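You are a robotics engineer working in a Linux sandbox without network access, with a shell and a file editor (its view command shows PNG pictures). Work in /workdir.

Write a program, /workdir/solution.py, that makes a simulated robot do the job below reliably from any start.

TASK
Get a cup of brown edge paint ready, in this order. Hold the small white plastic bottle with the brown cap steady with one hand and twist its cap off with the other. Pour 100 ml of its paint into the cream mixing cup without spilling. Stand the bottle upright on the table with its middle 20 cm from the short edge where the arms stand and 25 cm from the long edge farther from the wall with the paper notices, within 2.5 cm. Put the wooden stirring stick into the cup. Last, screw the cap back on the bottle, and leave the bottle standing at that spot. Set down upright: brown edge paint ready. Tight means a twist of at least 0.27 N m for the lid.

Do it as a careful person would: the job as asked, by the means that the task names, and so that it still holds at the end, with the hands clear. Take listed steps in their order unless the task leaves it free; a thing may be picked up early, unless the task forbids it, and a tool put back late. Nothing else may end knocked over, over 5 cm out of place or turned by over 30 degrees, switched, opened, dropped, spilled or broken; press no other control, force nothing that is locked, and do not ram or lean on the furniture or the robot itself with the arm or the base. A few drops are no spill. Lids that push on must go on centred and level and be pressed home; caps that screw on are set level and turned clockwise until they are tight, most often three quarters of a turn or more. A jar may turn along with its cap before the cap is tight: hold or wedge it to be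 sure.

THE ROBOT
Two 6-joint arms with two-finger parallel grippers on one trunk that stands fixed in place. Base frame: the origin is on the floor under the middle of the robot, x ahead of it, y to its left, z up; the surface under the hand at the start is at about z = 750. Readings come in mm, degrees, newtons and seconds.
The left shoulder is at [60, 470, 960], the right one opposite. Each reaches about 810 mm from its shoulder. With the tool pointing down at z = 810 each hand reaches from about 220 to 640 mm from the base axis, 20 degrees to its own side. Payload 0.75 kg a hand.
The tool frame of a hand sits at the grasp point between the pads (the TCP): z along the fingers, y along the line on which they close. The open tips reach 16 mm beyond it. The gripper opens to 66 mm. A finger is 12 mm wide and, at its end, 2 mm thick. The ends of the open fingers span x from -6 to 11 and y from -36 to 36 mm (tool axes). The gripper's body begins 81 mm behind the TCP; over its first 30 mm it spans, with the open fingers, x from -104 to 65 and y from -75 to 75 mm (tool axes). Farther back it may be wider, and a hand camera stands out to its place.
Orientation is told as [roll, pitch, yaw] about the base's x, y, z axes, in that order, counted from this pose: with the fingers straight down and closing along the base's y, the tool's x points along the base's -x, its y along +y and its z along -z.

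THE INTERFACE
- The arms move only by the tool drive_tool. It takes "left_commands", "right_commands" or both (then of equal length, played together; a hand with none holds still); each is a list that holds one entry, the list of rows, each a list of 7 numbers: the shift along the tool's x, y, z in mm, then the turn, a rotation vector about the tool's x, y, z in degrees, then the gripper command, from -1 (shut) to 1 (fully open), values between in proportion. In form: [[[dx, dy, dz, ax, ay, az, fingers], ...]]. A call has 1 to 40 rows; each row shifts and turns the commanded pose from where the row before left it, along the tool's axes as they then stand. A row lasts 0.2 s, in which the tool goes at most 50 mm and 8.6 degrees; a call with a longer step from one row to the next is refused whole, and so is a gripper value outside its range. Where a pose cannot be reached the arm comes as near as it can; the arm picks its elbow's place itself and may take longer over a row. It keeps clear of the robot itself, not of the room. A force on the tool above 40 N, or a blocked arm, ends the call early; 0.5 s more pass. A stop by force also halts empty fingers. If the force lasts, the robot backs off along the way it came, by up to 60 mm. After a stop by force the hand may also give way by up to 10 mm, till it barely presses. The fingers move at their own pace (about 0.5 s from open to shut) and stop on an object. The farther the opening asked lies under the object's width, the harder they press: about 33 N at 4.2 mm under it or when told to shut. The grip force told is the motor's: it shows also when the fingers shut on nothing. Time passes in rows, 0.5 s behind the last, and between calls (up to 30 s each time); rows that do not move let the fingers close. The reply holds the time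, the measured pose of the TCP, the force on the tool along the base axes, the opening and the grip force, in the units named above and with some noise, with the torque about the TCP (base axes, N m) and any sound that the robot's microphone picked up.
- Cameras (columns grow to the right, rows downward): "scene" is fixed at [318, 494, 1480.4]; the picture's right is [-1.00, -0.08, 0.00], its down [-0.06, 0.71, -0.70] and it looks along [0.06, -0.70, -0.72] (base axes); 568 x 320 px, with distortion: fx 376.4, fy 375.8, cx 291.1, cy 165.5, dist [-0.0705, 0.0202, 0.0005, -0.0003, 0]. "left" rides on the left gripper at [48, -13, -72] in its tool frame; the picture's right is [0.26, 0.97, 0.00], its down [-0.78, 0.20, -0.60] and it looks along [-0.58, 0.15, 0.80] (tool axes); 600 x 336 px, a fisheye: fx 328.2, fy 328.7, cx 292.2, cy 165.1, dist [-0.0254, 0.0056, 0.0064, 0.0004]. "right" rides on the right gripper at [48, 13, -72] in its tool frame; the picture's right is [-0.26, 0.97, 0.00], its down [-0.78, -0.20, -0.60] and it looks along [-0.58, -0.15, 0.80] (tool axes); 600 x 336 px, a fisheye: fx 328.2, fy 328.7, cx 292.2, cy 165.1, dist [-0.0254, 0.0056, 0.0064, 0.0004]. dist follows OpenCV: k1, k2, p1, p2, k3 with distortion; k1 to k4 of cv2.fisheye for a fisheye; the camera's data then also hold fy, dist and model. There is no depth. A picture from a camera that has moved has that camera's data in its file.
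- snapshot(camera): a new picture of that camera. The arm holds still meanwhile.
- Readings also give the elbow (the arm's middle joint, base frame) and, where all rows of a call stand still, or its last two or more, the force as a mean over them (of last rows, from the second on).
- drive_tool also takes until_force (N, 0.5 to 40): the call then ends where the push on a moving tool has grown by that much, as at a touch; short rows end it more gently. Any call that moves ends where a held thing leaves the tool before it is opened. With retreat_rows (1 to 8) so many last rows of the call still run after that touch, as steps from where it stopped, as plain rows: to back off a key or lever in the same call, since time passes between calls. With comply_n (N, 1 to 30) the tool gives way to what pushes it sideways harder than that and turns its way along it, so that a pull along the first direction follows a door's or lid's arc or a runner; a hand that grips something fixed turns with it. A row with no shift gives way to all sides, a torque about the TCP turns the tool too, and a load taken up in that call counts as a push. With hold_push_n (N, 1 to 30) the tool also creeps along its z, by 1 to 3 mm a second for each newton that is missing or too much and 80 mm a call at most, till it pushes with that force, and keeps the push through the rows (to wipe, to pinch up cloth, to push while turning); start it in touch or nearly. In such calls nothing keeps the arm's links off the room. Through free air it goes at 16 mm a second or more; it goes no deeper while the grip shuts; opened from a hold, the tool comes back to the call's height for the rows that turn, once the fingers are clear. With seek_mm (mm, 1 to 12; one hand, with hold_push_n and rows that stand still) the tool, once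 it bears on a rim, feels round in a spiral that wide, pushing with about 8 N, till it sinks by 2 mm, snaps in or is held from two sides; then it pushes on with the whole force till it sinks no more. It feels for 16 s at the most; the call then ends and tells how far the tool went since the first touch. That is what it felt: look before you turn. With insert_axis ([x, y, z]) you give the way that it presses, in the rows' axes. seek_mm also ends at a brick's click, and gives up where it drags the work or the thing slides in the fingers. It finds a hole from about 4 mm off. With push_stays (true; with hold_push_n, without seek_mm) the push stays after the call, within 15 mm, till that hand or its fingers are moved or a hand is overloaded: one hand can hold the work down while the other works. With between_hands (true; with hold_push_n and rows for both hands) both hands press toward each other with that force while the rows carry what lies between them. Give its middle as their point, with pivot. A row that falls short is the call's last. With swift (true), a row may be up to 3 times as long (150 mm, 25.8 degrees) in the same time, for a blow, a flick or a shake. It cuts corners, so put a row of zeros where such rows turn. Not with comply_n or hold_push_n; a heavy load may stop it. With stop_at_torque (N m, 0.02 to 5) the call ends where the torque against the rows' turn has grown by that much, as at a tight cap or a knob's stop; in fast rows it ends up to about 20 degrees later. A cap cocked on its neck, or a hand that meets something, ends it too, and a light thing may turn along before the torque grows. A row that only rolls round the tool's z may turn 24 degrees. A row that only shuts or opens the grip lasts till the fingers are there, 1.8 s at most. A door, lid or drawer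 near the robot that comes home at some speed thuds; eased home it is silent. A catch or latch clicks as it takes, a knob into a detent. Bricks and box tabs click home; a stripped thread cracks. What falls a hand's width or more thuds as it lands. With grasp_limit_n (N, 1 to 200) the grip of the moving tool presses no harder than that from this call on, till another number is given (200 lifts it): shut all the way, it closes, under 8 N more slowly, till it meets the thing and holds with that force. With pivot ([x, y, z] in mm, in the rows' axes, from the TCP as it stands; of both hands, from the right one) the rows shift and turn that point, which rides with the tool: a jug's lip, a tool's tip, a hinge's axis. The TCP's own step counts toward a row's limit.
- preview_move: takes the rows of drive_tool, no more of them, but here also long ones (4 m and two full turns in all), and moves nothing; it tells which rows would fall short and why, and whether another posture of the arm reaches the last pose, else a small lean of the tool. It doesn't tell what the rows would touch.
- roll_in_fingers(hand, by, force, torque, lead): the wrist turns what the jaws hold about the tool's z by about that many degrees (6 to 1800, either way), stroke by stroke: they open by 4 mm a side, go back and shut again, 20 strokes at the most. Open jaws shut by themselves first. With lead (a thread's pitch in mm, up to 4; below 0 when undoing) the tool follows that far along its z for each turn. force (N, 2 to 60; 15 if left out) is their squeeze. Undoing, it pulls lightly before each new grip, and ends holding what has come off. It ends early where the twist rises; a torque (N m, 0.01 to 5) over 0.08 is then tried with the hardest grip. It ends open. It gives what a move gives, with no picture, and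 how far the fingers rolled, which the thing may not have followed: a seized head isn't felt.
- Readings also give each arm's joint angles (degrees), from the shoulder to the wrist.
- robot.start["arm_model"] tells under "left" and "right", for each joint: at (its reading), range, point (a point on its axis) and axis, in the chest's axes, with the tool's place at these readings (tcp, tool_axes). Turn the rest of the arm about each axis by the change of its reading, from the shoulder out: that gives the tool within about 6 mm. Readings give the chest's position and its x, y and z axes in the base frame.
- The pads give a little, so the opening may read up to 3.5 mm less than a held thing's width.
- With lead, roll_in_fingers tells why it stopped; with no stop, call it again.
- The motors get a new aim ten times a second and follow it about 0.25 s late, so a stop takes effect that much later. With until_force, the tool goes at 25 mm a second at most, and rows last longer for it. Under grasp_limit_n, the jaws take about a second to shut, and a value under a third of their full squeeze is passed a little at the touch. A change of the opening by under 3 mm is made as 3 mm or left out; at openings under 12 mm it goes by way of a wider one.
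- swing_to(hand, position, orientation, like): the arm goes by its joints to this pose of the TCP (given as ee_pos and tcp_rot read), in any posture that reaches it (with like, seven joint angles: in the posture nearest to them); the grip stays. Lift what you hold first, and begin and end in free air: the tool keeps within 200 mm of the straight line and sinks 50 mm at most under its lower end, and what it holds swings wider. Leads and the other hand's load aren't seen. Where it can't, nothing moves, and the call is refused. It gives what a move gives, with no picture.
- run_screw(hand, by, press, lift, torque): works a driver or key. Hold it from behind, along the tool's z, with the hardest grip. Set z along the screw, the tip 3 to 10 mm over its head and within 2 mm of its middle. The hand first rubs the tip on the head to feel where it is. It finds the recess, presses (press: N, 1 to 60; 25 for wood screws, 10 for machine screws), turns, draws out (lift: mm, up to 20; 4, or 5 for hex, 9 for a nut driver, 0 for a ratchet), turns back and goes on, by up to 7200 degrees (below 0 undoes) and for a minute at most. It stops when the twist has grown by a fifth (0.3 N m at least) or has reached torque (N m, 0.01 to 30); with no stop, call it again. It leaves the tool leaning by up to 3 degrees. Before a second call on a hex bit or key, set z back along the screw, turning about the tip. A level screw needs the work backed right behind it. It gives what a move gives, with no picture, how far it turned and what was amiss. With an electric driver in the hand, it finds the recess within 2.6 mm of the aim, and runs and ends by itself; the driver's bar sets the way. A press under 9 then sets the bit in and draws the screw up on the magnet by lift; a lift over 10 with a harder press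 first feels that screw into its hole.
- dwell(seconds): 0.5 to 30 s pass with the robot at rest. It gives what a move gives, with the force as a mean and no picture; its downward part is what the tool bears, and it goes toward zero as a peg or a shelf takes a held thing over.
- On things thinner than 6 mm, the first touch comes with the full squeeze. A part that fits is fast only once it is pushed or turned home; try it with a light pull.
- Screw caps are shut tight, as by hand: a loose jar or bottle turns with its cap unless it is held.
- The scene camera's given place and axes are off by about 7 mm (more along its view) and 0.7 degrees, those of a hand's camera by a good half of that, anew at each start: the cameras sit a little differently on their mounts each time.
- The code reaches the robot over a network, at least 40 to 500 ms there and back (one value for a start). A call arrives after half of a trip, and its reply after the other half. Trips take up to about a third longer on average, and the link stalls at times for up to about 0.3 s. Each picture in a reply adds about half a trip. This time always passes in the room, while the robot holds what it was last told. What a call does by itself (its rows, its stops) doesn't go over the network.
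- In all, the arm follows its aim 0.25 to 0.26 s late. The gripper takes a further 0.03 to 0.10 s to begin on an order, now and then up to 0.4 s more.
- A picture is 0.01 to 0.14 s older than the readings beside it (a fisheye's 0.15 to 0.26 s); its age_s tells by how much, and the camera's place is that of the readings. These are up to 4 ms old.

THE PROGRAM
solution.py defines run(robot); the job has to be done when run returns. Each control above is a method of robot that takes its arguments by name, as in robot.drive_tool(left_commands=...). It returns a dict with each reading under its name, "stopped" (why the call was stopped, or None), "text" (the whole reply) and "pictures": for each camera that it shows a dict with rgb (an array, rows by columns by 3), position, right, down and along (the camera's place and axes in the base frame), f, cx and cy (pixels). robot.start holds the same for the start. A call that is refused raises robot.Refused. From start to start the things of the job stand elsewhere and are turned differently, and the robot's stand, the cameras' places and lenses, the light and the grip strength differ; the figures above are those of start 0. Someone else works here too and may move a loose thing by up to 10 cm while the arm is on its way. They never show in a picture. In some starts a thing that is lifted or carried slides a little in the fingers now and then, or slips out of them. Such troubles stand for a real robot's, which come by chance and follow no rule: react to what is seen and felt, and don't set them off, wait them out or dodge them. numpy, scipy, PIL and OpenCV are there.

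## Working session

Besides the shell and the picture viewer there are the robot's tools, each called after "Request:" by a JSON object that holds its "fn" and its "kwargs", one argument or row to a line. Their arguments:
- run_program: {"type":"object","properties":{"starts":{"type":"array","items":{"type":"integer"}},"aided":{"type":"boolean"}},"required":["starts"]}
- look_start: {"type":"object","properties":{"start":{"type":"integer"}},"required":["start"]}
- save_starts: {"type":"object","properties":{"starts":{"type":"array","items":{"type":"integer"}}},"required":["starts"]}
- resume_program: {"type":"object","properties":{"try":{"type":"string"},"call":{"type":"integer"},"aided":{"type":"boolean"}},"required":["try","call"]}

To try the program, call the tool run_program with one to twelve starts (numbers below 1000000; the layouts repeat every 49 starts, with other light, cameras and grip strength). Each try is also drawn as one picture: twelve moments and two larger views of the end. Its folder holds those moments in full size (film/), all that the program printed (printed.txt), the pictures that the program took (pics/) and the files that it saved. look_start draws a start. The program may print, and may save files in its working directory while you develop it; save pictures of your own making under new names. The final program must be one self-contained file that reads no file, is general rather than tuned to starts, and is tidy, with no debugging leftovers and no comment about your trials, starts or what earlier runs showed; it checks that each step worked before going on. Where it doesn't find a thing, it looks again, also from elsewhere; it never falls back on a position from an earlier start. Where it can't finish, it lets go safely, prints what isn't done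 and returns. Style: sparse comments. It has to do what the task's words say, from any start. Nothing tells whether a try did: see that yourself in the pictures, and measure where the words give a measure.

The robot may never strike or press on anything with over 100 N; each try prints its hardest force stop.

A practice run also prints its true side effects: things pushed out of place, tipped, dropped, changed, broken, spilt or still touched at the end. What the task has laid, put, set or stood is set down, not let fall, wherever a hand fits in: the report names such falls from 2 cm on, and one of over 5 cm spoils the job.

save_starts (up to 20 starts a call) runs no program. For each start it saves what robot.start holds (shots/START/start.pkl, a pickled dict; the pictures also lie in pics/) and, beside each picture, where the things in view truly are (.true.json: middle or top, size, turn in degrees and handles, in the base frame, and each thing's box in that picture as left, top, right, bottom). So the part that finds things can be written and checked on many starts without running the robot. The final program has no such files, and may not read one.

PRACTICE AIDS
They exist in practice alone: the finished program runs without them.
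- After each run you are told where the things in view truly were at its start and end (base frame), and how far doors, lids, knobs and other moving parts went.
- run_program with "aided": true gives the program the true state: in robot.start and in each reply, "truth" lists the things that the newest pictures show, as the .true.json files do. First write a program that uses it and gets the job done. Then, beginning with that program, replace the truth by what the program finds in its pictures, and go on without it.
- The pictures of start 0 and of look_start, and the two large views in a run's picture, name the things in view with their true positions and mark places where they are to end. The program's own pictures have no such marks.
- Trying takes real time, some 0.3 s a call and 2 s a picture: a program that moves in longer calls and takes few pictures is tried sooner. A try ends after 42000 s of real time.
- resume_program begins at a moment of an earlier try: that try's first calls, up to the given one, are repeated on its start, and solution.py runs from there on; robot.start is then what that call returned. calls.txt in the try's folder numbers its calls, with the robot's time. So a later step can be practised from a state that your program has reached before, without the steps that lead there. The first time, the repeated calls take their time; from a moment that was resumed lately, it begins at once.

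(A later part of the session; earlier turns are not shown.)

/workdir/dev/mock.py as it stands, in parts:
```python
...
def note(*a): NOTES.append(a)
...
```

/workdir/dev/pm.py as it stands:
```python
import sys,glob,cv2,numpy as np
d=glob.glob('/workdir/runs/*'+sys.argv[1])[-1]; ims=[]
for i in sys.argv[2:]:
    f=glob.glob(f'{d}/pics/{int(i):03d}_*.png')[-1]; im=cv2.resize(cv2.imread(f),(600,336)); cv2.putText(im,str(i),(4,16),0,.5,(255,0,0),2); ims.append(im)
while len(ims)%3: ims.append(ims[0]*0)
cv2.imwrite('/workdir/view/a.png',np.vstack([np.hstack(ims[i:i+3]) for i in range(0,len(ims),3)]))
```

```bash
cd /workdir; python dev/final.py; cp solution.py dev/final_057.py.txt; diff dev/final_050.py.txt solution.py; grep -c "note(\|#D" solution.py
```

```text
unused defs []
unused attrs set()
unused globals set()
2208 lines; longest 155
1294c1294
< GRASP, PITCHES, CAP_DEPTH, STICK_GRIP = 72.0, (9, 14), 7.0, 57.0
---
> GRASP, PITCHES, CAP_DEPTH, CAP_GAPE, STICK_GRIP = 72.0, (9, 14), 7.0, 48.0, 57.0
1395a1396,1399
>     def gape(self, arm):
>         """How wide to open; over the hand that holds the bottle, wide open fingers would brush its motor."""
>         return CAP_GAPE if arm.other.holds == "bottle" else 66
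> 
1399c1403,1404
<         for _ in range(6):
---
>         arm.grip(self.gape(arm))
>         for again in range(6):
1401c1406,1407
<             path, R = self.plan(arm, self.cap_grasps(self.mouth + CAP_SEAT * UP, leans, wrist), "the cap", touching=("bottle", "arm"))
---
>             grasps = self.cap_grasps(self.mouth + CAP_SEAT * UP, leans, wrist and wrist - 15 * again)
>             path, R = self.plan(arm, grasps, "the cap", touching=("bottle", "arm"))
1468c1474
<         arm.grip(66, rows=2)
---
>         arm.grip(self.gape(arm), rows=2)
1569c1575
<         arm.grip(50, rows=2)
---
>         arm.grip(CAP_GAPE, rows=2)
2061c2067
<         arm.grip(50, rows=2)
---
>         arm.grip(CAP_GAPE, rows=2)
0
```

Request:
{"fn": "run_program", "kwargs": {
  "starts": [39200,39201,39202,39203,39207,39208,39217,39218,39220,39223,39224,39226]
}}

```text
start 39200: the program ran to its end; ended at 452 s after 313 calls; force stops 0; side effects: none; picture: runs/057_start39200/film.png
truly, at the start (base frame, mm): brown paint bottle middle [400.0, -135.0, 824.0], turned -90.0 degrees; mixing cup middle [480.0, -2.0, 795.0], turned -35.0 degrees; steel table top [830.0, -220.0, 750.0], turned -90.0 degrees; stirring stick middle [256.0, 54.0, 752.0], turned 70.0 degrees; lid middle [400.0, -135.0, 893.0], turned -90.0 degrees; leather tab middle [339.0, -273.0, 751.0], turned -40.0 degrees; leather tab middle [399.0, -224.0, 751.0], turned -45.0 degrees; leather tab middle [382.0, -270.0, 754.0], turned 33.0 degrees; leather tab middle [347.0, -286.0, 753.0], turned -79.0 degrees; leather tab middle [370.0, -275.0, 752.0], turned 75.0 degrees; leather tab middle [419.0, -258.0, 758.0], turned 1.0 degrees; leather tab middle [409.0, -277.0, 757.0], turned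 5.0 degrees; leather tab middle [416.0, -268.0, 756.0], turned -33.0 degrees; leather tab middle [246.0, -286.0, 751.0], turned -66.0 degrees; leather tab middle [270.0, -297.0, 751.0], turned -68.0 degrees; leather tab middle [378.0, -317.0, 761.0], turned 74.0 degrees
truly, at the end (base frame, mm): brown paint bottle middle [403.0, -84.0, 824.0], turned -80.0 degrees; mixing cup middle [481.0, -2.0, 795.0], turned -35.0 degrees; stirring stick middle [498.0, 0.0, 820.0], turned 10.0 degrees; pink paint box flap middle [264.0, -452.0, 807.0], turned to -0.0 degrees (shut 0.0, open 115.0); edge paint box middle [260.0, -494.0, 788.0], turned -95.0 degrees; pink box roller middle [258.0, -524.0, 794.0], turned to 0.0 degrees (shut 0.0, open 360.0); round bamboo stand middle [274.0, -499.0, 759.0], turned -90.0 degrees; leather tab middle [240.0, -368.0, 751.0], turned -58.0 degrees; leather tab middle [325.0, -418.0, 755.0], turned -63.0 degrees; leather tab middle [321.0, -375.0, 760.0], turned -30.0 degrees; leather tab middle [319.0, -396.0, 754.0], turned -45.0 degrees; leather tab middle [332.0, -376.0, 758.0], turned 3.0 degrees; leather tab middle [343.0, -399.0, 759.0], turned -43.0 degrees; leather tab middle [323.0, -382.0, 753.0], turned -13.0 degrees; leather tab middle [334.0, -406.0, 752.0], turned 20.0 degrees; leather tab middle [344.0, -436.0, 755.0], turned -35.0 degrees
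truly, parts that move: pink paint box flap turns from 0 (shut) to 115 (open) degrees: -0 at the start, -0 to -0 on the way, -0 at the end; pink box roller turns from 0 (shut) to 360 (open) degrees: 0 at the start, 0 to 0 on the way, 0 at the end
Brown edge paint ready: 97 ml in the cup, the cap turned to 0.44 N m, the bottle 8 mm from its spot.

start 39201: the program ran to its end; ended at 422 s after 304 calls; force stops 0; side effects: none; picture: runs/057_start39201/film.png
truly, at the start (base frame, mm): brown paint bottle middle [456.0, -69.0, 824.0], turned 9.0 degrees; mixing cup middle [620.0, 62.0, 795.0], turned 121.0 degrees; steel table top [830.0, -220.0, 750.0], turned -90.0 degrees; stirring stick middle [418.0, 0.0, 752.0], turned -5.0 degrees; lid middle [456.0, -69.0, 893.0], turned 8.0 degrees; leather tab middle [399.0, -224.0, 751.0], turned -45.0 degrees; leather tab middle [339.0, -272.0, 751.0], turned -40.0 degrees; leather tab middle [382.0, -270.0, 754.0], turned 33.0 degrees; leather tab middle [370.0, -275.0, 752.0], turned 75.0 degrees; leather tab middle [347.0, -286.0, 753.0], turned -79.0 degrees; leather tab middle [419.0, -258.0, 758.0], turned 1.0 degrees; leather tab middle [416.0, -268.0, 756.0], turned -33.0 degrees; leather tab middle [409.0, -277.0, 757.0], turned 5.0 degrees; leather tab middle [246.0, -286.0, 751.0], turned -66.0 degrees; leather tab middle [270.0, -297.0, 751.0], turned -68.0 degrees; leather tab middle [426.0, -253.0, 753.0], turned 3.0 degrees
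truly, at the end (base frame, mm): brown paint bottle middle [407.0, -86.0, 824.0], turned 0.0 degrees; mixing cup middle [620.0, 62.0, 795.0], turned 121.0 degrees; steel table top [830.0, -220.0, 750.0], turned -90.0 degrees; stirring stick middle [636.0, 56.0, 819.0], turned 159.0 degrees; pink paint box flap middle [264.0, -452.0, 807.0], turned to -0.0 degrees (shut 0.0, open 115.0); edge paint box middle [260.0, -494.0, 788.0], turned -95.0 degrees; pink box roller middle [258.0, -524.0, 794.0], turned to 0.0 degrees (shut 0.0, open 360.0); round bamboo stand middle [274.0, -498.0, 759.0], turned -90.0 degrees; leather tab middle [240.0, -368.0, 751.0], turned -58.0 degrees; leather tab middle [325.0, -418.0, 755.0], turned -63.0 degrees; leather tab middle [321.0, -375.0, 760.0], turned -30.0 degrees; leather tab middle [319.0, -396.0, 754.0], turned -45.0 degrees; leather tab middle [343.0, -399.0, 759.0], turned -43.0 degrees; leather tab middle [332.0, -376.0, 758.0], turned 3.0 degrees; leather tab middle [344.0, -436.0, 755.0], turned -35.0 degrees; leather tab middle [323.0, -382.0, 753.0], turned -13.0 degrees
truly, parts that move: pink paint box flap turns from 0 (shut) to 115 (open) degrees: -0 at the start, -0 to -0 on the way, -0 at the end; pink box roller turns from 0 (shut) to 360 (open) degrees: 0 at the start, 0 to 0 on the way, 0 at the end
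Brown edge paint ready: 103 ml in the cup, the cap turned to 0.47 N m, the bottle 4 mm from its spot.

start 39202: the program ran to its end; ended at 443 s after 282 calls; force stops 0; side effects: none; picture: runs/057_start39202/film.png
truly, at the start (base frame, mm): brown paint bottle middle [449.0, -83.0, 824.0], turned -132.0 degrees; mixing cup middle [411.0, 148.0, 795.0], turned -147.0 degrees; steel table top [830.0, -170.0, 750.0], turned -90.0 degrees; stirring stick middle [254.0, 102.0, 752.0], turned -39.0 degrees; lid middle [449.0, -83.0, 893.0], turned -132.0 degrees; leather tab middle [339.0, -223.0, 751.0], turned -40.0 degrees; leather tab middle [399.0, -174.0, 751.0], turned -45.0 degrees; leather tab middle [246.0, -236.0, 751.0], turned -66.0 degrees; leather tab middle [270.0, -247.0, 751.0], turned -68.0 degrees; leather tab middle [347.0, -236.0, 753.0], turned -79.0 degrees; leather tab middle [370.0, -225.0, 752.0], turned 75.0 degrees; leather tab middle [382.0, -220.0, 754.0], turned 33.0 degrees; leather tab middle [224.0, -243.0, 751.0], turned -88.0 degrees; leather tab middle [419.0, -208.0, 758.0], turned 1.0 degrees; leather tab middle [416.0, -218.0, 756.0], turned -33.0 degrees; leather tab middle [409.0, -227.0, 757.0], turned 5.0 degrees
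truly, at the end (base frame, mm): brown paint bottle middle [403.0, -40.0, 824.0], turned -135.0 degrees; mixing cup middle [411.0, 148.0, 795.0], turned -147.0 degrees; stirring stick middle [420.0, 162.0, 819.0], turned 56.0 degrees; pink paint box flap middle [264.0, -402.0, 807.0], turned to -0.0 degrees (shut 0.0, open 115.0); pink box roller middle [258.0, -474.0, 794.0], turned to 0.0 degrees (shut 0.0, open 360.0); edge paint box middle [260.0, -444.0, 788.0], turned -95.0 degrees; round bamboo stand middle [274.0, -449.0, 759.0], turned -90.0 degrees; leather tab middle [325.0, -368.0, 755.0], turned -63.0 degrees; leather tab middle [240.0, -318.0, 751.0], turned -58.0 degrees; leather tab middle [344.0, -386.0, 755.0], turned -35.0 degrees; leather tab middle [319.0, -346.0, 754.0], turned -45.0 degrees; leather tab middle [360.0, -394.0, 761.0], turned 11.0 degrees; leather tab middle [339.0, -373.0, 752.0], turned 10.0 degrees; leather tab middle [321.0, -325.0, 760.0], turned -30.0 degrees; leather tab middle [334.0, -356.0, 752.0], turned 20.0 degrees; leather tab middle [343.0, -349.0, 759.0], turned -43.0 degrees
truly, parts that move: pink paint box flap turns from 0 (shut) to 115 (open) degrees: -0 at the start, -0 to -0 on the way, -0 at the end; pink box roller turns from 0 (shut) to 360 (open) degrees: 0 at the start, 0 to 0 on the way, 0 at the end
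Not done: the cup holds about 0 ml instead of 100

start 39203: the program ran to its end; ended at 416 s after 294 calls; force stops 0; side effects: none; picture: runs/057_start39203/film.png
truly, at the start (base frame, mm): brown paint bottle middle [391.0, -115.0, 824.0], turned -138.0 degrees; mixing cup middle [492.0, -7.0, 795.0], turned -52.0 degrees; steel table top [830.0, -270.0, 750.0], turned -90.0 degrees; stirring stick middle [280.0, 51.0, 752.0], turned -68.0 degrees; lid middle [391.0, -115.0, 893.0], turned -138.0 degrees; leather tab middle [399.0, -274.0, 751.0], turned -45.0 degrees; leather tab middle [339.0, -322.0, 751.0], turned -40.0 degrees; leather tab middle [382.0, -320.0, 754.0], turned 33.0 degrees; leather tab middle [419.0, -308.0, 758.0], turned 1.0 degrees; leather tab middle [370.0, -325.0, 752.0], turned 75.0 degrees; leather tab middle [347.0, -336.0, 753.0], turned -79.0 degrees; leather tab middle [416.0, -318.0, 756.0], turned -33.0 degrees; leather tab middle [426.0, -303.0, 753.0], turned 3.0 degrees; leather tab middle [409.0, -327.0, 757.0], turned 5.0 degrees; leather tab middle [408.0, -321.0, 752.0], turned 15.0 degrees; leather tab middle [246.0, -336.0, 751.0], turned -66.0 degrees
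truly, at the end (base frame, mm): brown paint bottle middle [407.0, -139.0, 824.0], turned -138.0 degrees; mixing cup middle [492.0, -7.0, 795.0], turned -52.0 degrees; stirring stick middle [508.0, -3.0, 819.0], turned -168.0 degrees; pink paint box flap middle [264.0, -502.0, 807.0], turned to -0.0 degrees (shut 0.0, open 115.0); edge paint box middle [260.0, -544.0, 788.0], turned -95.0 degrees; pink box roller middle [258.0, -574.0, 794.0], turned to 0.0 degrees (shut 0.0, open 360.0); leather tab middle [240.0, -418.0, 751.0], turned -58.0 degrees; leather tab middle [321.0, -425.0, 760.0], turned -30.0 degrees; leather tab middle [319.0, -446.0, 754.0], turned -45.0 degrees; leather tab middle [332.0, -426.0, 758.0], turned 3.0 degrees; leather tab middle [323.0, -432.0, 753.0], turned -13.0 degrees; leather tab middle [325.0, -468.0, 755.0], turned -63.0 degrees; leather tab middle [224.0, -343.0, 751.0], turned -88.0 degrees; leather tab middle [343.0, -449.0, 759.0], turned -43.0 degrees; leather tab middle [326.0, -402.0, 754.0], turned 37.0 degrees; round bamboo stand middle [274.0, -548.0, 759.0], turned -90.0 degrees
truly, parts that move: pink paint box flap turns from 0 (shut) to 115 (open) degrees: -0 at the start, -0 to -0 on the way, -0 at the end; pink box roller turns from 0 (shut) to 360 (open) degrees: 0 at the start, 0 to 0 on the way, 0 at the end
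Brown edge paint ready: 96 ml in the cup, the cap turned to 0.50 N m, the bottle 4 mm from its spot.

start 39207: the program ran to its end; ended at 462 s after 294 calls; force stops 0; side effects: none; picture: runs/057_start39207/film.png
truly, at the start (base frame, mm): brown paint bottle middle [301.0, -144.0, 824.0], turned 167.0 degrees; mixing cup middle [484.0, 10.0, 795.0], turned -48.0 degrees; steel table top [830.0, -220.0, 750.0], turned -90.0 degrees; stirring stick middle [345.0, 10.0, 752.0], turned 158.0 degrees; lid middle [301.0, -144.0, 893.0], turned 167.0 degrees; leather tab middle [419.0, -258.0, 758.0], turned 1.0 degrees; leather tab middle [409.0, -277.0, 757.0], turned 5.0 degrees; leather tab middle [416.0, -268.0, 756.0], turned -33.0 degrees; leather tab middle [408.0, -299.0, 758.0], turned -36.0 degrees; leather tab middle [445.0, -270.0, 758.0], turned -39.0 degrees; leather tab middle [378.0, -317.0, 761.0], turned 74.0 degrees; leather tab middle [382.0, -270.0, 754.0], turned 33.0 degrees; leather tab middle [414.0, -295.0, 757.0], turned 11.0 degrees; leather tab middle [420.0, -292.0, 755.0], turned -1.0 degrees; leather tab middle [426.0, -253.0, 753.0], turned 3.0 degrees; leather tab middle [370.0, -275.0, 752.0], turned 75.0 degrees
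truly, at the end (base frame, mm): brown paint bottle middle [399.0, -88.0, 824.0], turned -143.0 degrees; mixing cup middle [484.0, 10.0, 795.0], turned -48.0 degrees; steel table top [830.0, -220.0, 750.0], turned -90.0 degrees; stirring stick middle [483.0, 29.0, 821.0], turned 71.0 degrees; pink paint box flap middle [264.0, -452.0, 807.0], turned to -0.0 degrees (shut 0.0, open 115.0); pink box roller middle [258.0, -524.0, 794.0], turned to 0.0 degrees (shut 0.0, open 360.0); edge paint box middle [260.0, -494.0, 788.0], turned -95.0 degrees; round bamboo stand middle [274.0, -498.0, 759.0], turned -90.0 degrees; leather tab middle [325.0, -418.0, 755.0], turned -63.0 degrees; leather tab middle [344.0, -436.0, 755.0], turned -35.0 degrees; leather tab middle [360.0, -444.0, 761.0], turned 11.0 degrees; leather tab middle [339.0, -423.0, 752.0], turned 10.0 degrees; leather tab middle [240.0, -368.0, 751.0], turned -58.0 degrees; leather tab middle [319.0, -396.0, 754.0], turned -45.0 degrees; leather tab middle [373.0, -446.0, 759.0], turned -12.0 degrees; leather tab middle [334.0, -406.0, 752.0], turned 20.0 degrees
truly, parts that move: pink paint box flap turns from 0 (shut) to 115 (open) degrees: -0 at the start, -0 to -0 on the way, -0 at the end; pink box roller turns from 0 (shut) to 360 (open) degrees: 0 at the start, 0 to 0 on the way, 0 at the end
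Brown edge paint ready: 101 ml in the cup, the cap turned to 0.46 N m, the bottle 7 mm from its spot.

start 39208: the program ran to its end; ended at 588 s after 365 calls; force stops 1, the hardest at 41 N; side effects: none; picture: runs/057_start39208/film.png
truly, at the start (base frame, mm): brown paint bottle middle [420.0, -61.0, 824.0], turned 18.0 degrees; mixing cup middle [504.0, 149.0, 795.0], turned -12.0 degrees; steel table top [880.0, -170.0, 750.0], turned -90.0 degrees; stirring stick middle [349.0, 73.0, 752.0], turned 142.0 degrees; lid middle [420.0, -61.0, 893.0], turned 18.0 degrees; leather tab middle [389.0, -222.0, 751.0], turned -40.0 degrees; leather tab middle [449.0, -174.0, 751.0], turned -45.0 degrees; leather tab middle [296.0, -236.0, 751.0], turned -66.0 degrees; leather tab middle [397.0, -236.0, 753.0], turned -79.0 degrees; leather tab middle [320.0, -247.0, 751.0], turned -68.0 degrees; leather tab middle [420.0, -225.0, 752.0], turned 75.0 degrees; leather tab middle [432.0, -220.0, 754.0], turned 33.0 degrees; leather tab middle [274.0, -243.0, 751.0], turned -88.0 degrees; leather tab middle [469.0, -208.0, 758.0], turned 1.0 degrees; leather tab middle [466.0, -218.0, 756.0], turned -33.0 degrees; leather tab middle [459.0, -227.0, 757.0], turned 5.0 degrees
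truly, at the end (base frame, mm): brown paint bottle middle [447.0, -32.0, 824.0], turned 18.0 degrees; mixing cup middle [504.0, 149.0, 795.0], turned -12.0 degrees; steel table top [880.0, -170.0, 750.0], turned -90.0 degrees; stirring stick middle [517.0, 159.0, 819.0], turned 34.0 degrees; pink paint box flap middle [314.0, -402.0, 807.0], turned to -0.0 degrees (shut 0.0, open 115.0); pink box roller middle [308.0, -474.0, 794.0], turned to 0.0 degrees (shut 0.0, open 360.0); edge paint box middle [310.0, -444.0, 788.0], turned -95.0 degrees; round bamboo stand middle [324.0, -448.0, 759.0], turned -90.0 degrees; leather tab middle [290.0, -318.0, 751.0], turned -58.0 degrees; leather tab middle [375.0, -368.0, 755.0], turned -63.0 degrees; leather tab middle [369.0, -346.0, 754.0], turned -45.0 degrees; leather tab middle [394.0, -386.0, 755.0], turned -35.0 degrees; leather tab middle [371.0, -325.0, 760.0], turned -30.0 degrees; leather tab middle [410.0, -394.0, 761.0], turned 11.0 degrees; leather tab middle [373.0, -332.0, 753.0], turned -13.0 degrees; leather tab middle [393.0, -349.0, 759.0], turned -43.0 degrees
truly, parts that move: pink paint box flap turns from 0 (shut) to 115 (open) degrees: -0 at the start, -0 to -0 on the way, -0 at the end; pink box roller turns from 0 (shut) to 360 (open) degrees: 0 at the start, 0 to 0 on the way, 0 at the end
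screw_cap: the bottle's mouth is not in sight
screw_cap: the bottle's mouth is not in sight
screw_cap: the bottle's mouth is not in sight
screw_cap: the bottle's mouth is not in sight
Not done: screw the cap back on
Not done: leave the bottle at its spot

start 39217: the program ran to its end; ended at 429 s after 297 calls; force stops 0; side effects: none; picture: runs/057_start39217/film.png
truly, at the start (base frame, mm): brown paint bottle middle [355.0, -64.0, 824.0], turned -102.0 degrees; mixing cup middle [493.0, -109.0, 795.0], turned -119.0 degrees; steel table top [830.0, -220.0, 750.0], turned -90.0 degrees; stirring stick middle [261.0, 78.0, 752.0], turned 49.0 degrees; lid middle [355.0, -64.0, 893.0], turned -102.0 degrees; leather tab middle [246.0, -286.0, 751.0], turned -66.0 degrees; leather tab middle [339.0, -273.0, 751.0], turned -40.0 degrees; leather tab middle [270.0, -297.0, 751.0], turned -68.0 degrees; leather tab middle [347.0, -286.0, 753.0], turned -79.0 degrees; leather tab middle [224.0, -293.0, 751.0], turned -88.0 degrees; leather tab middle [370.0, -275.0, 752.0], turned 75.0 degrees; leather tab middle [382.0, -270.0, 754.0], turned 33.0 degrees; leather tab middle [399.0, -224.0, 751.0], turned -45.0 degrees; leather tab middle [378.0, -317.0, 761.0], turned 74.0 degrees; leather tab middle [365.0, -298.0, 751.0], turned -96.0 degrees; leather tab middle [419.0, -258.0, 758.0], turned 1.0 degrees
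truly, at the end (base frame, mm): brown paint bottle middle [400.0, -90.0, 824.0], turned -84.0 degrees; mixing cup middle [493.0, -109.0, 795.0], turned -119.0 degrees; stirring stick middle [509.0, -104.0, 820.0], turned 15.0 degrees; pink paint box flap middle [264.0, -452.0, 807.0], turned to -0.0 degrees (shut 0.0, open 115.0); edge paint box middle [260.0, -494.0, 788.0], turned -95.0 degrees; pink box roller middle [258.0, -524.0, 794.0], turned to 0.0 degrees (shut 0.0, open 360.0); round bamboo stand middle [274.0, -499.0, 759.0], turned -90.0 degrees; leather tab middle [240.0, -368.0, 751.0], turned -58.0 degrees; leather tab middle [325.0, -418.0, 755.0], turned -63.0 degrees; leather tab middle [321.0, -375.0, 760.0], turned -30.0 degrees; leather tab middle [319.0, -396.0, 754.0], turned -45.0 degrees; leather tab middle [332.0, -376.0, 758.0], turned 3.0 degrees; leather tab middle [343.0, -399.0, 759.0], turned -43.0 degrees; leather tab middle [323.0, -382.0, 753.0], turned -13.0 degrees; leather tab middle [329.0, -378.0, 755.0], turned -7.0 degrees; leather tab middle [334.0, -406.0, 752.0], turned 20.0 degrees
truly, parts that move: pink paint box flap turns from 0 (shut) to 115 (open) degrees: -0 at the start, -0 to -0 on the way, -0 at the end; pink box roller turns from 0 (shut) to 360 (open) degrees: 0 at the start, 0 to 0 on the way, 0 at the end
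Brown edge paint ready: 103 ml in the cup, the cap turned to 0.49 N m, the bottle 3 mm from its spot.

start 39218: the program ran to its end; ended at 436 s after 302 calls; force stops 0; side effects: none; picture: runs/057_start39218/film.png
truly, at the start (base frame, mm): brown paint bottle middle [475.0, -149.0, 824.0], turned 87.0 degrees; mixing cup middle [588.0, -53.0, 795.0], turned -21.0 degrees; steel table top [830.0, -270.0, 750.0], turned -90.0 degrees; stirring stick middle [346.0, -78.0, 752.0], turned -6.0 degrees; lid middle [475.0, -149.0, 893.0], turned 87.0 degrees; leather tab middle [378.0, -367.0, 761.0], turned 74.0 degrees; leather tab middle [408.0, -349.0, 758.0], turned -36.0 degrees; leather tab middle [409.0, -327.0, 757.0], turned 5.0 degrees; leather tab middle [385.0, -390.0, 763.0], turned 6.0 degrees; leather tab middle [419.0, -308.0, 758.0], turned 1.0 degrees; leather tab middle [388.0, -375.0, 759.0], turned -56.0 degrees; leather tab middle [416.0, -318.0, 756.0], turned -33.0 degrees; leather tab middle [414.0, -345.0, 757.0], turned 11.0 degrees; leather tab middle [382.0, -320.0, 754.0], turned 33.0 degrees; leather tab middle [362.0, -392.0, 761.0], turned -64.0 degrees; leather tab middle [378.0, -384.0, 758.0], turned 43.0 degrees
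truly, at the end (base frame, mm): brown paint bottle middle [405.0, -138.0, 824.0], turned 89.0 degrees; mixing cup middle [588.0, -53.0, 795.0], turned -21.0 degrees; steel table top [830.0, -270.0, 750.0], turned -90.0 degrees; stirring stick middle [603.0, -61.0, 820.0], turned 159.0 degrees; pink paint box flap middle [264.0, -502.0, 807.0], turned to -0.0 degrees (shut 0.0, open 115.0); edge paint box middle [260.0, -544.0, 788.0], turned -95.0 degrees; pink box roller middle [258.0, -574.0, 794.0], turned to 0.0 degrees (shut 0.0, open 360.0); leather tab middle [240.0, -418.0, 751.0], turned -58.0 degrees; leather tab middle [321.0, -425.0, 760.0], turned -30.0 degrees; leather tab middle [319.0, -446.0, 754.0], turned -45.0 degrees; leather tab middle [332.0, -426.0, 758.0], turned 3.0 degrees; leather tab middle [325.0, -468.0, 755.0], turned -63.0 degrees; leather tab middle [323.0, -432.0, 753.0], turned -13.0 degrees; round bamboo stand middle [274.0, -549.0, 759.0], turned -90.0 degrees; leather tab middle [343.0, -449.0, 759.0], turned -43.0 degrees; leather tab middle [224.0, -343.0, 751.0], turned -88.0 degrees
truly, parts that move: pink paint box flap turns from 0 (shut) to 115 (open) degrees: -0 at the start, -0 to -0 on the way, -0 at the end; pink box roller turns from 0 (shut) to 360 (open) degrees: 0 at the start, 0 to 0 on the way, 0 at the end
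Brown edge paint ready: 104 ml in the cup, the cap turned to 0.48 N m, the bottle 3 mm from its spot.

start 39220: the program ran to its end; ended at 2052 s after 1956 calls; force stops 0; side effects: none; picture: runs/057_start39220/film.png
truly, at the start (base frame, mm): brown paint bottle middle [565.0, -102.0, 824.0], turned -149.0 degrees; mixing cup middle [570.0, 101.0, 795.0], turned 57.0 degrees; steel table top [880.0, -170.0, 750.0], turned -90.0 degrees; stirring stick middle [299.0, -2.0, 752.0], turned 38.0 degrees; pink box roller middle [308.0, -474.0, 794.0], turned to 0.0 degrees (shut 0.0, open 360.0); lid middle [565.0, -102.0, 893.0], turned -149.0 degrees; edge paint box middle [310.0, -444.0, 788.0], turned -95.0 degrees; round bamboo stand middle [324.0, -448.0, 759.0], turned -90.0 degrees; pink paint box flap middle [314.0, -402.0, 807.0], turned to -0.0 degrees (shut 0.0, open 115.0)
truly, at the end (base frame, mm): brown paint bottle middle [450.0, -43.0, 824.0], turned -107.0 degrees; mixing cup middle [570.0, 101.0, 795.0], turned 57.0 degrees; steel table top [880.0, -170.0, 750.0], turned -90.0 degrees; stirring stick middle [299.0, -2.0, 752.0], turned 38.0 degrees; pink paint box flap middle [314.0, -402.0, 807.0], turned to -0.0 degrees (shut 0.0, open 115.0); pink box roller middle [308.0, -474.0, 794.0], turned to 0.0 degrees (shut 0.0, open 360.0); edge paint box middle [310.0, -444.0, 788.0], turned -95.0 degrees; round bamboo stand middle [324.0, -448.0, 759.0], turned -90.0 degrees; leather tab middle [290.0, -318.0, 751.0], turned -58.0 degrees; leather tab middle [375.0, -368.0, 755.0], turned -63.0 degrees; leather tab middle [369.0, -346.0, 754.0], turned -45.0 degrees; leather tab middle [394.0, -386.0, 755.0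], turned -35.0 degrees; leather tab middle [371.0, -325.0, 760.0], turned -30.0 degrees; leather tab middle [389.0, -373.0, 752.0], turned 10.0 degrees; leather tab middle [384.0, -356.0, 752.0], turned 20.0 degrees; leather tab middle [410.0, -394.0, 761.0], turned 11.0 degrees
truly, parts that move: pink box roller turns from 0 (shut) to 360 (open) degrees: 0 at the start, 0 to 0 on the way, 0 at the end; pink paint box flap turns from 0 (shut) to 115 (open) degrees: -0 at the start, -0 to -0 on the way, -0 at the end
uncap: the cap could not be reached
uncap: the cap could not be reached
uncap: the cap could not be reached
uncap: the cap could not be reached
Not done: twist the cap off
Not done: pour 100 ml into the cup
Not done: stand the bottle at its spot
Not done: put the stick into the cup
Not done: screw the cap back on
Not done: leave the bottle at its spot

start 39223: the program ran to its end; ended at 594 s after 424 calls; force stops 0; side effects: none; picture: runs/057_start39223/film.png
truly, at the start (base frame, mm): brown paint bottle middle [483.0, -147.0, 824.0], turned 25.0 degrees; mixing cup middle [438.0, 86.0, 795.0], turned 178.0 degrees; steel table top [880.0, -220.0, 750.0], turned -90.0 degrees; stirring stick middle [311.0, -13.0, 752.0], turned -118.0 degrees; lid middle [483.0, -147.0, 893.0], turned 25.0 degrees; leather tab middle [389.0, -272.0, 751.0], turned -40.0 degrees; leather tab middle [397.0, -286.0, 753.0], turned -79.0 degrees; leather tab middle [320.0, -297.0, 751.0], turned -68.0 degrees; leather tab middle [296.0, -286.0, 751.0], turned -66.0 degrees; leather tab middle [420.0, -275.0, 752.0], turned 75.0 degrees; leather tab middle [432.0, -270.0, 754.0], turned 33.0 degrees; leather tab middle [428.0,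 -317.0, 761.0], turned 74.0 degrees; leather tab middle [415.0, -298.0, 751.0], turned -96.0 degrees; leather tab middle [274.0, -293.0, 751.0], turned -88.0 degrees; leather tab middle [412.0, -342.0, 761.0], turned -64.0 degrees; leather tab middle [449.0, -224.0, 751.0], turned -45.0 degrees
truly, at the end (base frame, mm): brown paint bottle middle [448.0, -97.0, 824.0], turned 34.0 degrees; mixing cup middle [438.0, 86.0, 795.0], turned 178.0 degrees; stirring stick middle [451.0, 96.0, 819.0], turned 37.0 degrees; pink paint box flap middle [314.0, -452.0, 807.0], turned to -0.0 degrees (shut 0.0, open 115.0); pink box roller middle [308.0, -524.0, 794.0], turned to 0.0 degrees (shut 0.0, open 360.0); edge paint box middle [310.0, -494.0, 788.0], turned -95.0 degrees; round bamboo stand middle [324.0, -498.0, 759.0], turned -90.0 degrees; leather tab middle [290.0, -368.0, 751.0], turned -58.0 degrees; leather tab middle [375.0, -418.0, 755.0], turned -63.0 degrees; leather tab middle [369.0, -396.0, 754.0], turned -45.0 degrees; leather tab middle [371.0, -375.0, 760.0], turned -30.0 degrees; leather tab middle [373.0, -382.0, 753.0], turned -13.0 degrees; leather tab middle [274.0, -293.0, 751.0], turned -88.0 degrees; leather tab middle [382.0, -376.0, 758.0], turned 3.0 degrees; leather tab middle [379.0, -378.0, 755.0], turned -7.0 degrees; leather tab middle [384.0, -406.0, 752.0], turned 20.0 degrees
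truly, parts that move: pink paint box flap turns from 0 (shut) to 115 (open) degrees: -0 at the start, -0 to -0 on the way, -0 at the end; pink box roller turns from 0 (shut) to 360 (open) degrees: 0 at the start, 0 to 0 on the way, 0 at the end
pour: the inside of the cup is not in sight
pour: the inside of the cup is not in sight
Brown edge paint ready: 109 ml in the cup, the cap turned to 0.49 N m, the bottle 3 mm from its spot.

start 39224: the program ran to its end; ended at 607 s after 366 calls; force stops 0; side effects: none; picture: runs/057_start39224/film.png
truly, at the start (base frame, mm): brown paint bottle middle [433.0, -209.0, 824.0], turned -102.0 degrees; mixing cup middle [518.0, 61.0, 795.0], turned 126.0 degrees; steel table top [880.0, -270.0, 750.0], turned -90.0 degrees; stirring stick middle [347.0, -83.0, 752.0], turned 45.0 degrees; lid middle [433.0, -209.0, 893.0], turned -102.0 degrees; leather tab middle [296.0, -336.0, 751.0], turned -66.0 degrees; leather tab middle [274.0, -343.0, 751.0], turned -88.0 degrees; leather tab middle [320.0, -347.0, 751.0], turned -68.0 degrees; leather tab middle [389.0, -322.0, 751.0], turned -40.0 degrees; leather tab middle [397.0, -336.0, 753.0], turned -79.0 degrees
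truly, at the end (base frame, mm): brown paint bottle middle [453.0, -139.0, 824.0], turned -76.0 degrees; mixing cup middle [518.0, 61.0, 795.0], turned 126.0 degrees; stirring stick middle [535.0, 63.0, 829.0], turned -74.0 degrees; pink paint box flap middle [314.0, -502.0, 807.0], turned to -0.0 degrees (shut 0.0, open 115.0); edge paint box middle [310.0, -544.0, 788.0], turned -95.0 degrees; pink box roller middle [308.0, -574.0, 794.0], turned to 0.0 degrees (shut 0.0, open 360.0); leather tab middle [290.0, -418.0, 751.0], turned -58.0 degrees; leather tab middle [274.0, -343.0, 751.0], turned -88.0 degrees; round bamboo stand middle [324.0, -548.0, 759.0], turned -90.0 degrees; leather tab middle [371.0, -425.0, 760.0], turned -30.0 degrees; leather tab middle [296.0, -336.0, 751.0], turned -66.0 degrees; leather tab middle [369.0, -446.0, 754.0], turned -45.0 degrees; leather tab middle [320.0, -347.0, 751.0], turned -68.0 degrees; leather tab middle [375.0, -468.0, 755.0], turned -63.0 degrees; leather tab middle [382.0, -426.0, 758.0], turned 3.0 degrees; leather tab middle [373.0, -432.0, 753.0], turned -13.0 degrees
truly, parts that move: pink paint box flap turns from 0 (shut) to 115 (open) degrees: -0 at the start, -0 to -0 on the way, -0 at the end; pink box roller turns from 0 (shut) to 360 (open) degrees: 0 at the start, 0 to 0 on the way, 0 at the end
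Brown edge paint ready: 101 ml in the cup, the cap turned to 0.50 N m, the bottle 1 mm from its spot.

start 39226: the program ran to its end; ended at 513 s after 280 calls; force stops 0; side effects: none; picture: runs/057_start39226/film.png
truly, at the start (base frame, mm): brown paint bottle middle [336.0, -233.0, 824.0], turned -149.0 degrees; mixing cup middle [552.0, -2.0, 795.0], turned 158.0 degrees; steel table top [830.0, -270.0, 750.0], turned -90.0 degrees; stirring stick middle [255.0, -45.0, 752.0], turned 25.0 degrees; lid middle [336.0, -233.0, 893.0], turned -149.0 degrees; pink paint box flap middle [264.0, -502.0, 807.0], turned to -0.0 degrees (shut 0.0, open 115.0); leather tab middle [270.0, -347.0, 751.0], turned -68.0 degrees; leather tab middle [338.0, -323.0, 751.0], turned -40.0 degrees; leather tab middle [347.0, -336.0, 753.0], turned -79.0 degrees; leather tab middle [246.0, -336.0, 751.0], turned -66.0 degrees; leather tab middle [378.0, -367.0, 761.0], turned 74.0 degrees; leather tab middle [362.0, -392.0, 761.0], turned -64.0 degrees; leather tab middle [370.0, -325.0, 752.0], turned 75.0 degrees; leather tab middle [224.0, -343.0, 751.0], turned -88.0 degrees; leather tab middle [341.0, -395.0, 758.0], turned 54.0 degrees; leather tab middle [382.0, -320.0, 754.0], turned 33.0 degrees
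truly, at the end (base frame, mm): brown paint bottle middle [404.0, -140.0, 824.0], turned -149.0 degrees; mixing cup middle [552.0, -2.0, 795.0], turned 158.0 degrees; steel table top [830.0, -270.0, 750.0], turned -90.0 degrees; stirring stick middle [568.0, 4.0, 819.0], turned 14.0 degrees; pink paint box flap middle [264.0, -502.0, 807.0], turned to -0.0 degrees (shut 0.0, open 115.0); edge paint box middle [260.0, -544.0, 788.0], turned -95.0 degrees; pink box roller middle [258.0, -574.0, 794.0], turned to 0.0 degrees (shut 0.0, open 360.0); leather tab middle [240.0, -418.0, 751.0], turned -58.0 degrees; leather tab middle [321.0, -425.0, 760.0], turned -30.0 degrees; leather tab middle [319.0, -446.0, 754.0], turned -45.0 degrees; leather tab middle [332.0, -426.0, 758.0], turned 3.0 degrees; leather tab middle [224.0, -343.0, 751.0], turned -88.0 degrees; leather tab middle [323.0, -432.0, 753.0], turned -13.0 degrees; leather tab middle [325.0, -468.0, 755.0], turned -63.0 degrees; leather tab middle [270.0, -347.0, 751.0], turned -68.0 degrees; leather tab middle [326.0, -402.0, 754.0], turned 37.0 degrees
truly, parts that move: pink paint box flap turns from 0 (shut) to 115 (open) degrees: -0 at the start, -0 to -0 on the way, -0 at the end; pink box roller turns from 0 (shut) to 360 (open) degrees: 0 at the start, 0 to 0 on the way, 0 at the end
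Brown edge paint ready: 97 ml in the cup, the cap turned to 0.46 N m, the bottle 3 mm from its spot.
```

```bash
cd /workdir; cmp solution.py dev/final_057.py.txt && echo same; for r in 39202 39208 39220 39223; do echo $r; ls runs/057_start$r/pics | grep png | sort -n | head -110 | sed 's/.png//; s/_right/r/; s/_left/l/; s/_scene/s/' | tr '\n' ' '; echo; done
```

```text
same
39202
000l 000r 000s 001s 002s 006l 009l 011l 016l 019l 021l 029r 032r 034r 037r 040s 046l 047s 052l 057l 073r 080r 089r 097r 104r 115r 124r 125s 128r 131l 133l 137r 139l 147r 149l 153r 156r 158r 161r 162r 163r 166r 169r 172r 173r 174r 177r 179r 183r 184r 185r 188r 190r 194r 195r 196r 199l 202s 204l 212l 216s 219l 224l 235s 237s 246l 247r 253l 254s 257l 262l 271r 272r 279r 294r 313l 
39208
000l 000r 000s 001s 002s 006l 009l 011l 017l 022l 025l 030r 032r 035r 039r 042s 049l 050s 060l 066l 074r 085r 097r 107r 116r 117s 122r 124l 127l 128r 130l 133r 135l 138r 140r 142r 144r 146r 148r 151r 153r 155r 157r 159r 161r 163r 166r 168r 170r 172r 174r 176r 178r 180r 183r 185r 187r 189r 191r 193r 195r 197r 201r 202r 203r 205l 208s 210l 220l 224s 227l 234l 247s 249s 258l 259r 265l 266s 273l 280l 289l 301r 302r 304r 305r 310r 320r 323r 325r 326r 334r 347r 351r 353r 354r 358r 360r 361r 366r 368r 369r 373r 375r 376r 382l 392l 
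39220
000l 000r 000s 001s 002s 006l 009l 011l 015l 017l 020l 025r 028r 031r 034r 036s 037s 041r 051r 063r 075r 086r 097r 109r 120r 123r 133r 144r 155r 166r 177r 188r 199r 202r 213r 224r 235r 245r 256r 267r 278r 281r 290r 301r 312r 322r 333r 343r 354r 357r 367r 378r 388r 399r 409r 420r 428r 431r 440r 450r 460r 471r 481r 492r 502r 511s 514r 522r 532r 543r 551r 561r 572r 582r 585r 588r 597r 608r 618r 628r 639r 648r 664r 670l 671s 679l 684l 695r 706r 713r 723r 733r 744r 754r 764r 767r 775r 785r 795r 805r 815r 825r 836r 839r 849r 859r 869r 880r 890r 900r 
39223
000l 000r 000s 001s 002s 006l 009l 011l 014l 016l 019l 024r 027r 030r 035r 040s 047l 048s 057l 064l 078r 084r 094r 104r 115r 123r 132r 133s 136r 139l 141l 144r 146l 154r 156l 159r 165s 168r 170l 173l 178r 180l 182r 184l 187r 193s 196r 198l 201l 205r 207l 213r 215l 219r 221r 223r 225r 227r 229r 231r 233r 235r 237r 239r 242r 244r 246r 248r 250r 252r 254r 256r 258r 260r 262r 264r 266r 268r 270r 273r 275r 277r 279r 281r 284r 285r 286r 288l 291s 293l 300l 305s 308l 313l 317s 320l 329l 342s 344s 353l 354r 360l 361s 368l 371l 376r 377r 387r 403r 417r 
```

View /workdir/runs/057_start39202/film.png

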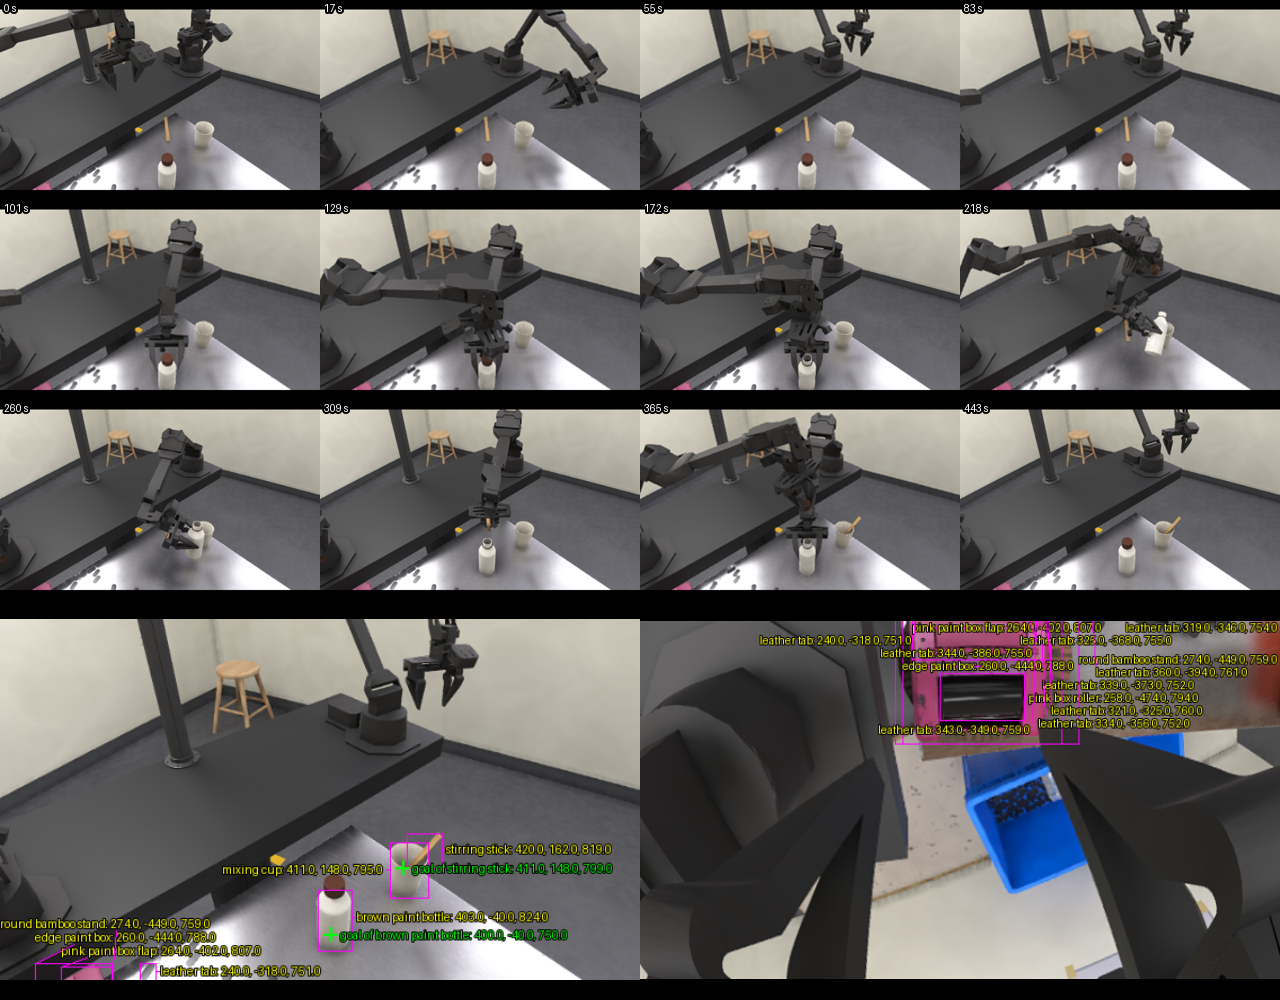

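```bash
cd /workdir; python dev/pm.py 057_start39202 128 147 153 158 161 169 172 179 183 190 194 196; grep -n "def paint_level" -B3 -A48 dev/shapes.py
```

```text
348-    return math.pi * (level - CUP_FLOOR) * (a * a + a * b + b * b) / 3000
349-
350-
351:def paint_level(view, rim, axis):
352-    """The height above the table at which the cup's far wall meets the paint, or None where that is not in sight."""
353-    lathe, levels = Lathe(rim, axis, view.eye), np.arange(CUP_FLOOR, 70, 0.25)
354-    spokes = lathe.spoke(np.radians(np.arange(110, 251, 4.0)))
355-    P = rim + (levels - CUP)[:, None, None] * axis + cup_radius(levels)[:, None, None] * spokes
356-    ray = view.eye - P
357-    through = P + ray * (((rim - P) @ axis) / (ray @ axis))[..., None] - rim
358-    seen = view.sees(P) & (np.linalg.norm(through, axis=-1) < 31.5)
359-    if seen[len(levels) // 2].sum() < 10:
360-        return None
361-    red = cv2.GaussianBlur(np.log((view.rgb[..., 0] + 20) / (view.rgb[..., 1] + 20)), (0, 0), 0.8)
362-    red -= np.median(view.sample(view.project(lathe.far_arc(33, -8, 30)[0]), red))
363-    above, below = [view.sample(view.project(P + s * axis), 3 * red - view.grey) for s in (1.8, -1.8)]
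364-    painted = np.clip(view.sample(view.project(P - 5 * axis), red) / 0.12, 0, 1)
365-    score = (np.clip(below - above, 0, 0.9) * painted * seen).sum(1) / np.maximum(seen.sum(1), 12)
366-    paint_level.last = score.max(), seen[score.argmax()].sum()  #D
367-    if score.max() < 0.12:
368-        return CUP_FLOOR
369-    weight = np.maximum(score - 0.6 * score.max(), 0) * (np.abs(levels - levels[score.argmax()]) < 4)
370-    return float(weight @ levels / weight.sum())
```

View /workdir/view/a.png

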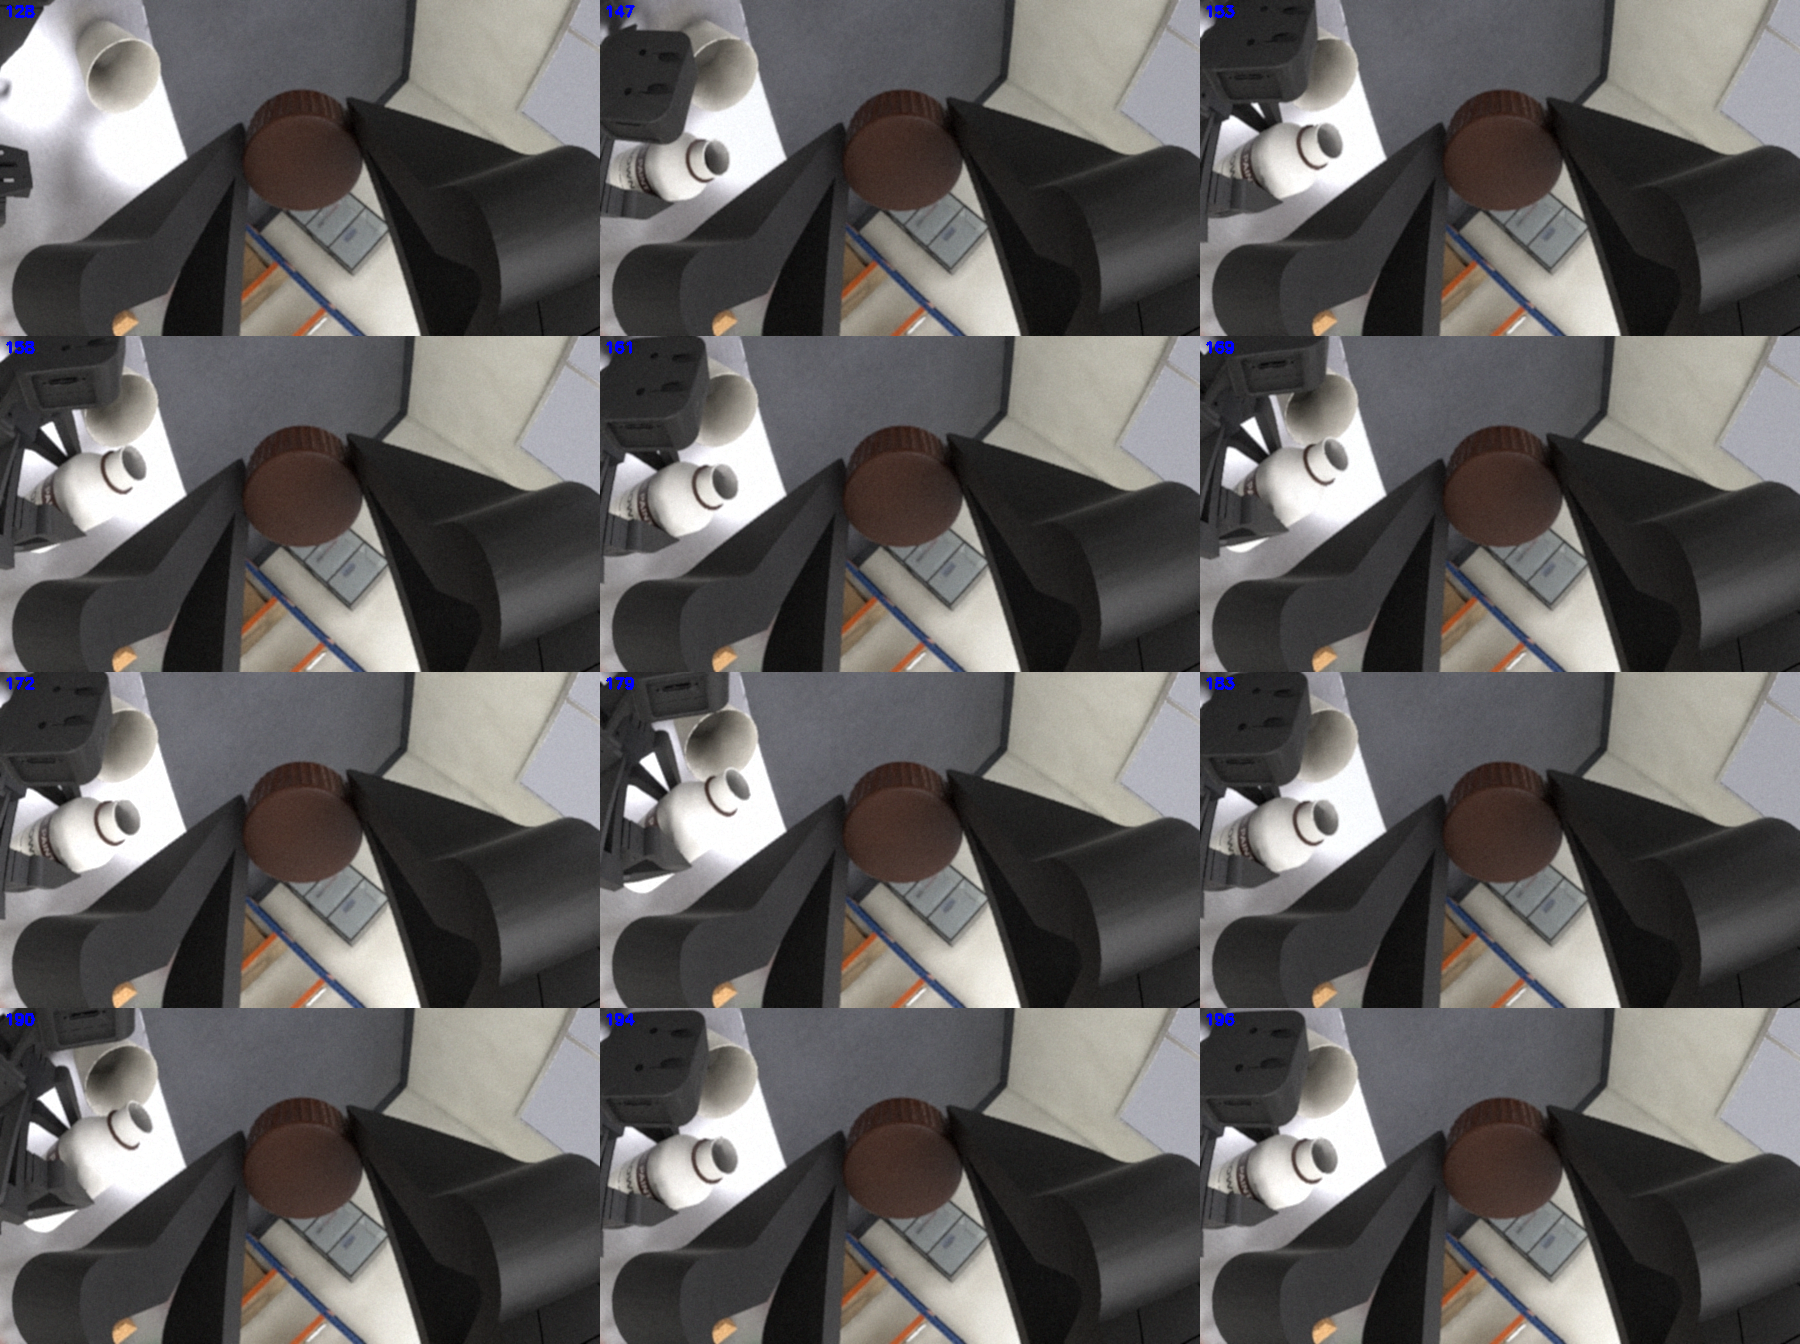

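```bash
cd /workdir; python dev/pm.py 057_start39223 136 159 168 187 196 219 235 262 285; cp view/a.png view/b.png; python dev/pm.py 057_start39208 289 301 302 304 305 310 320 323 325 326 334 347
```

```text
(no output)
```

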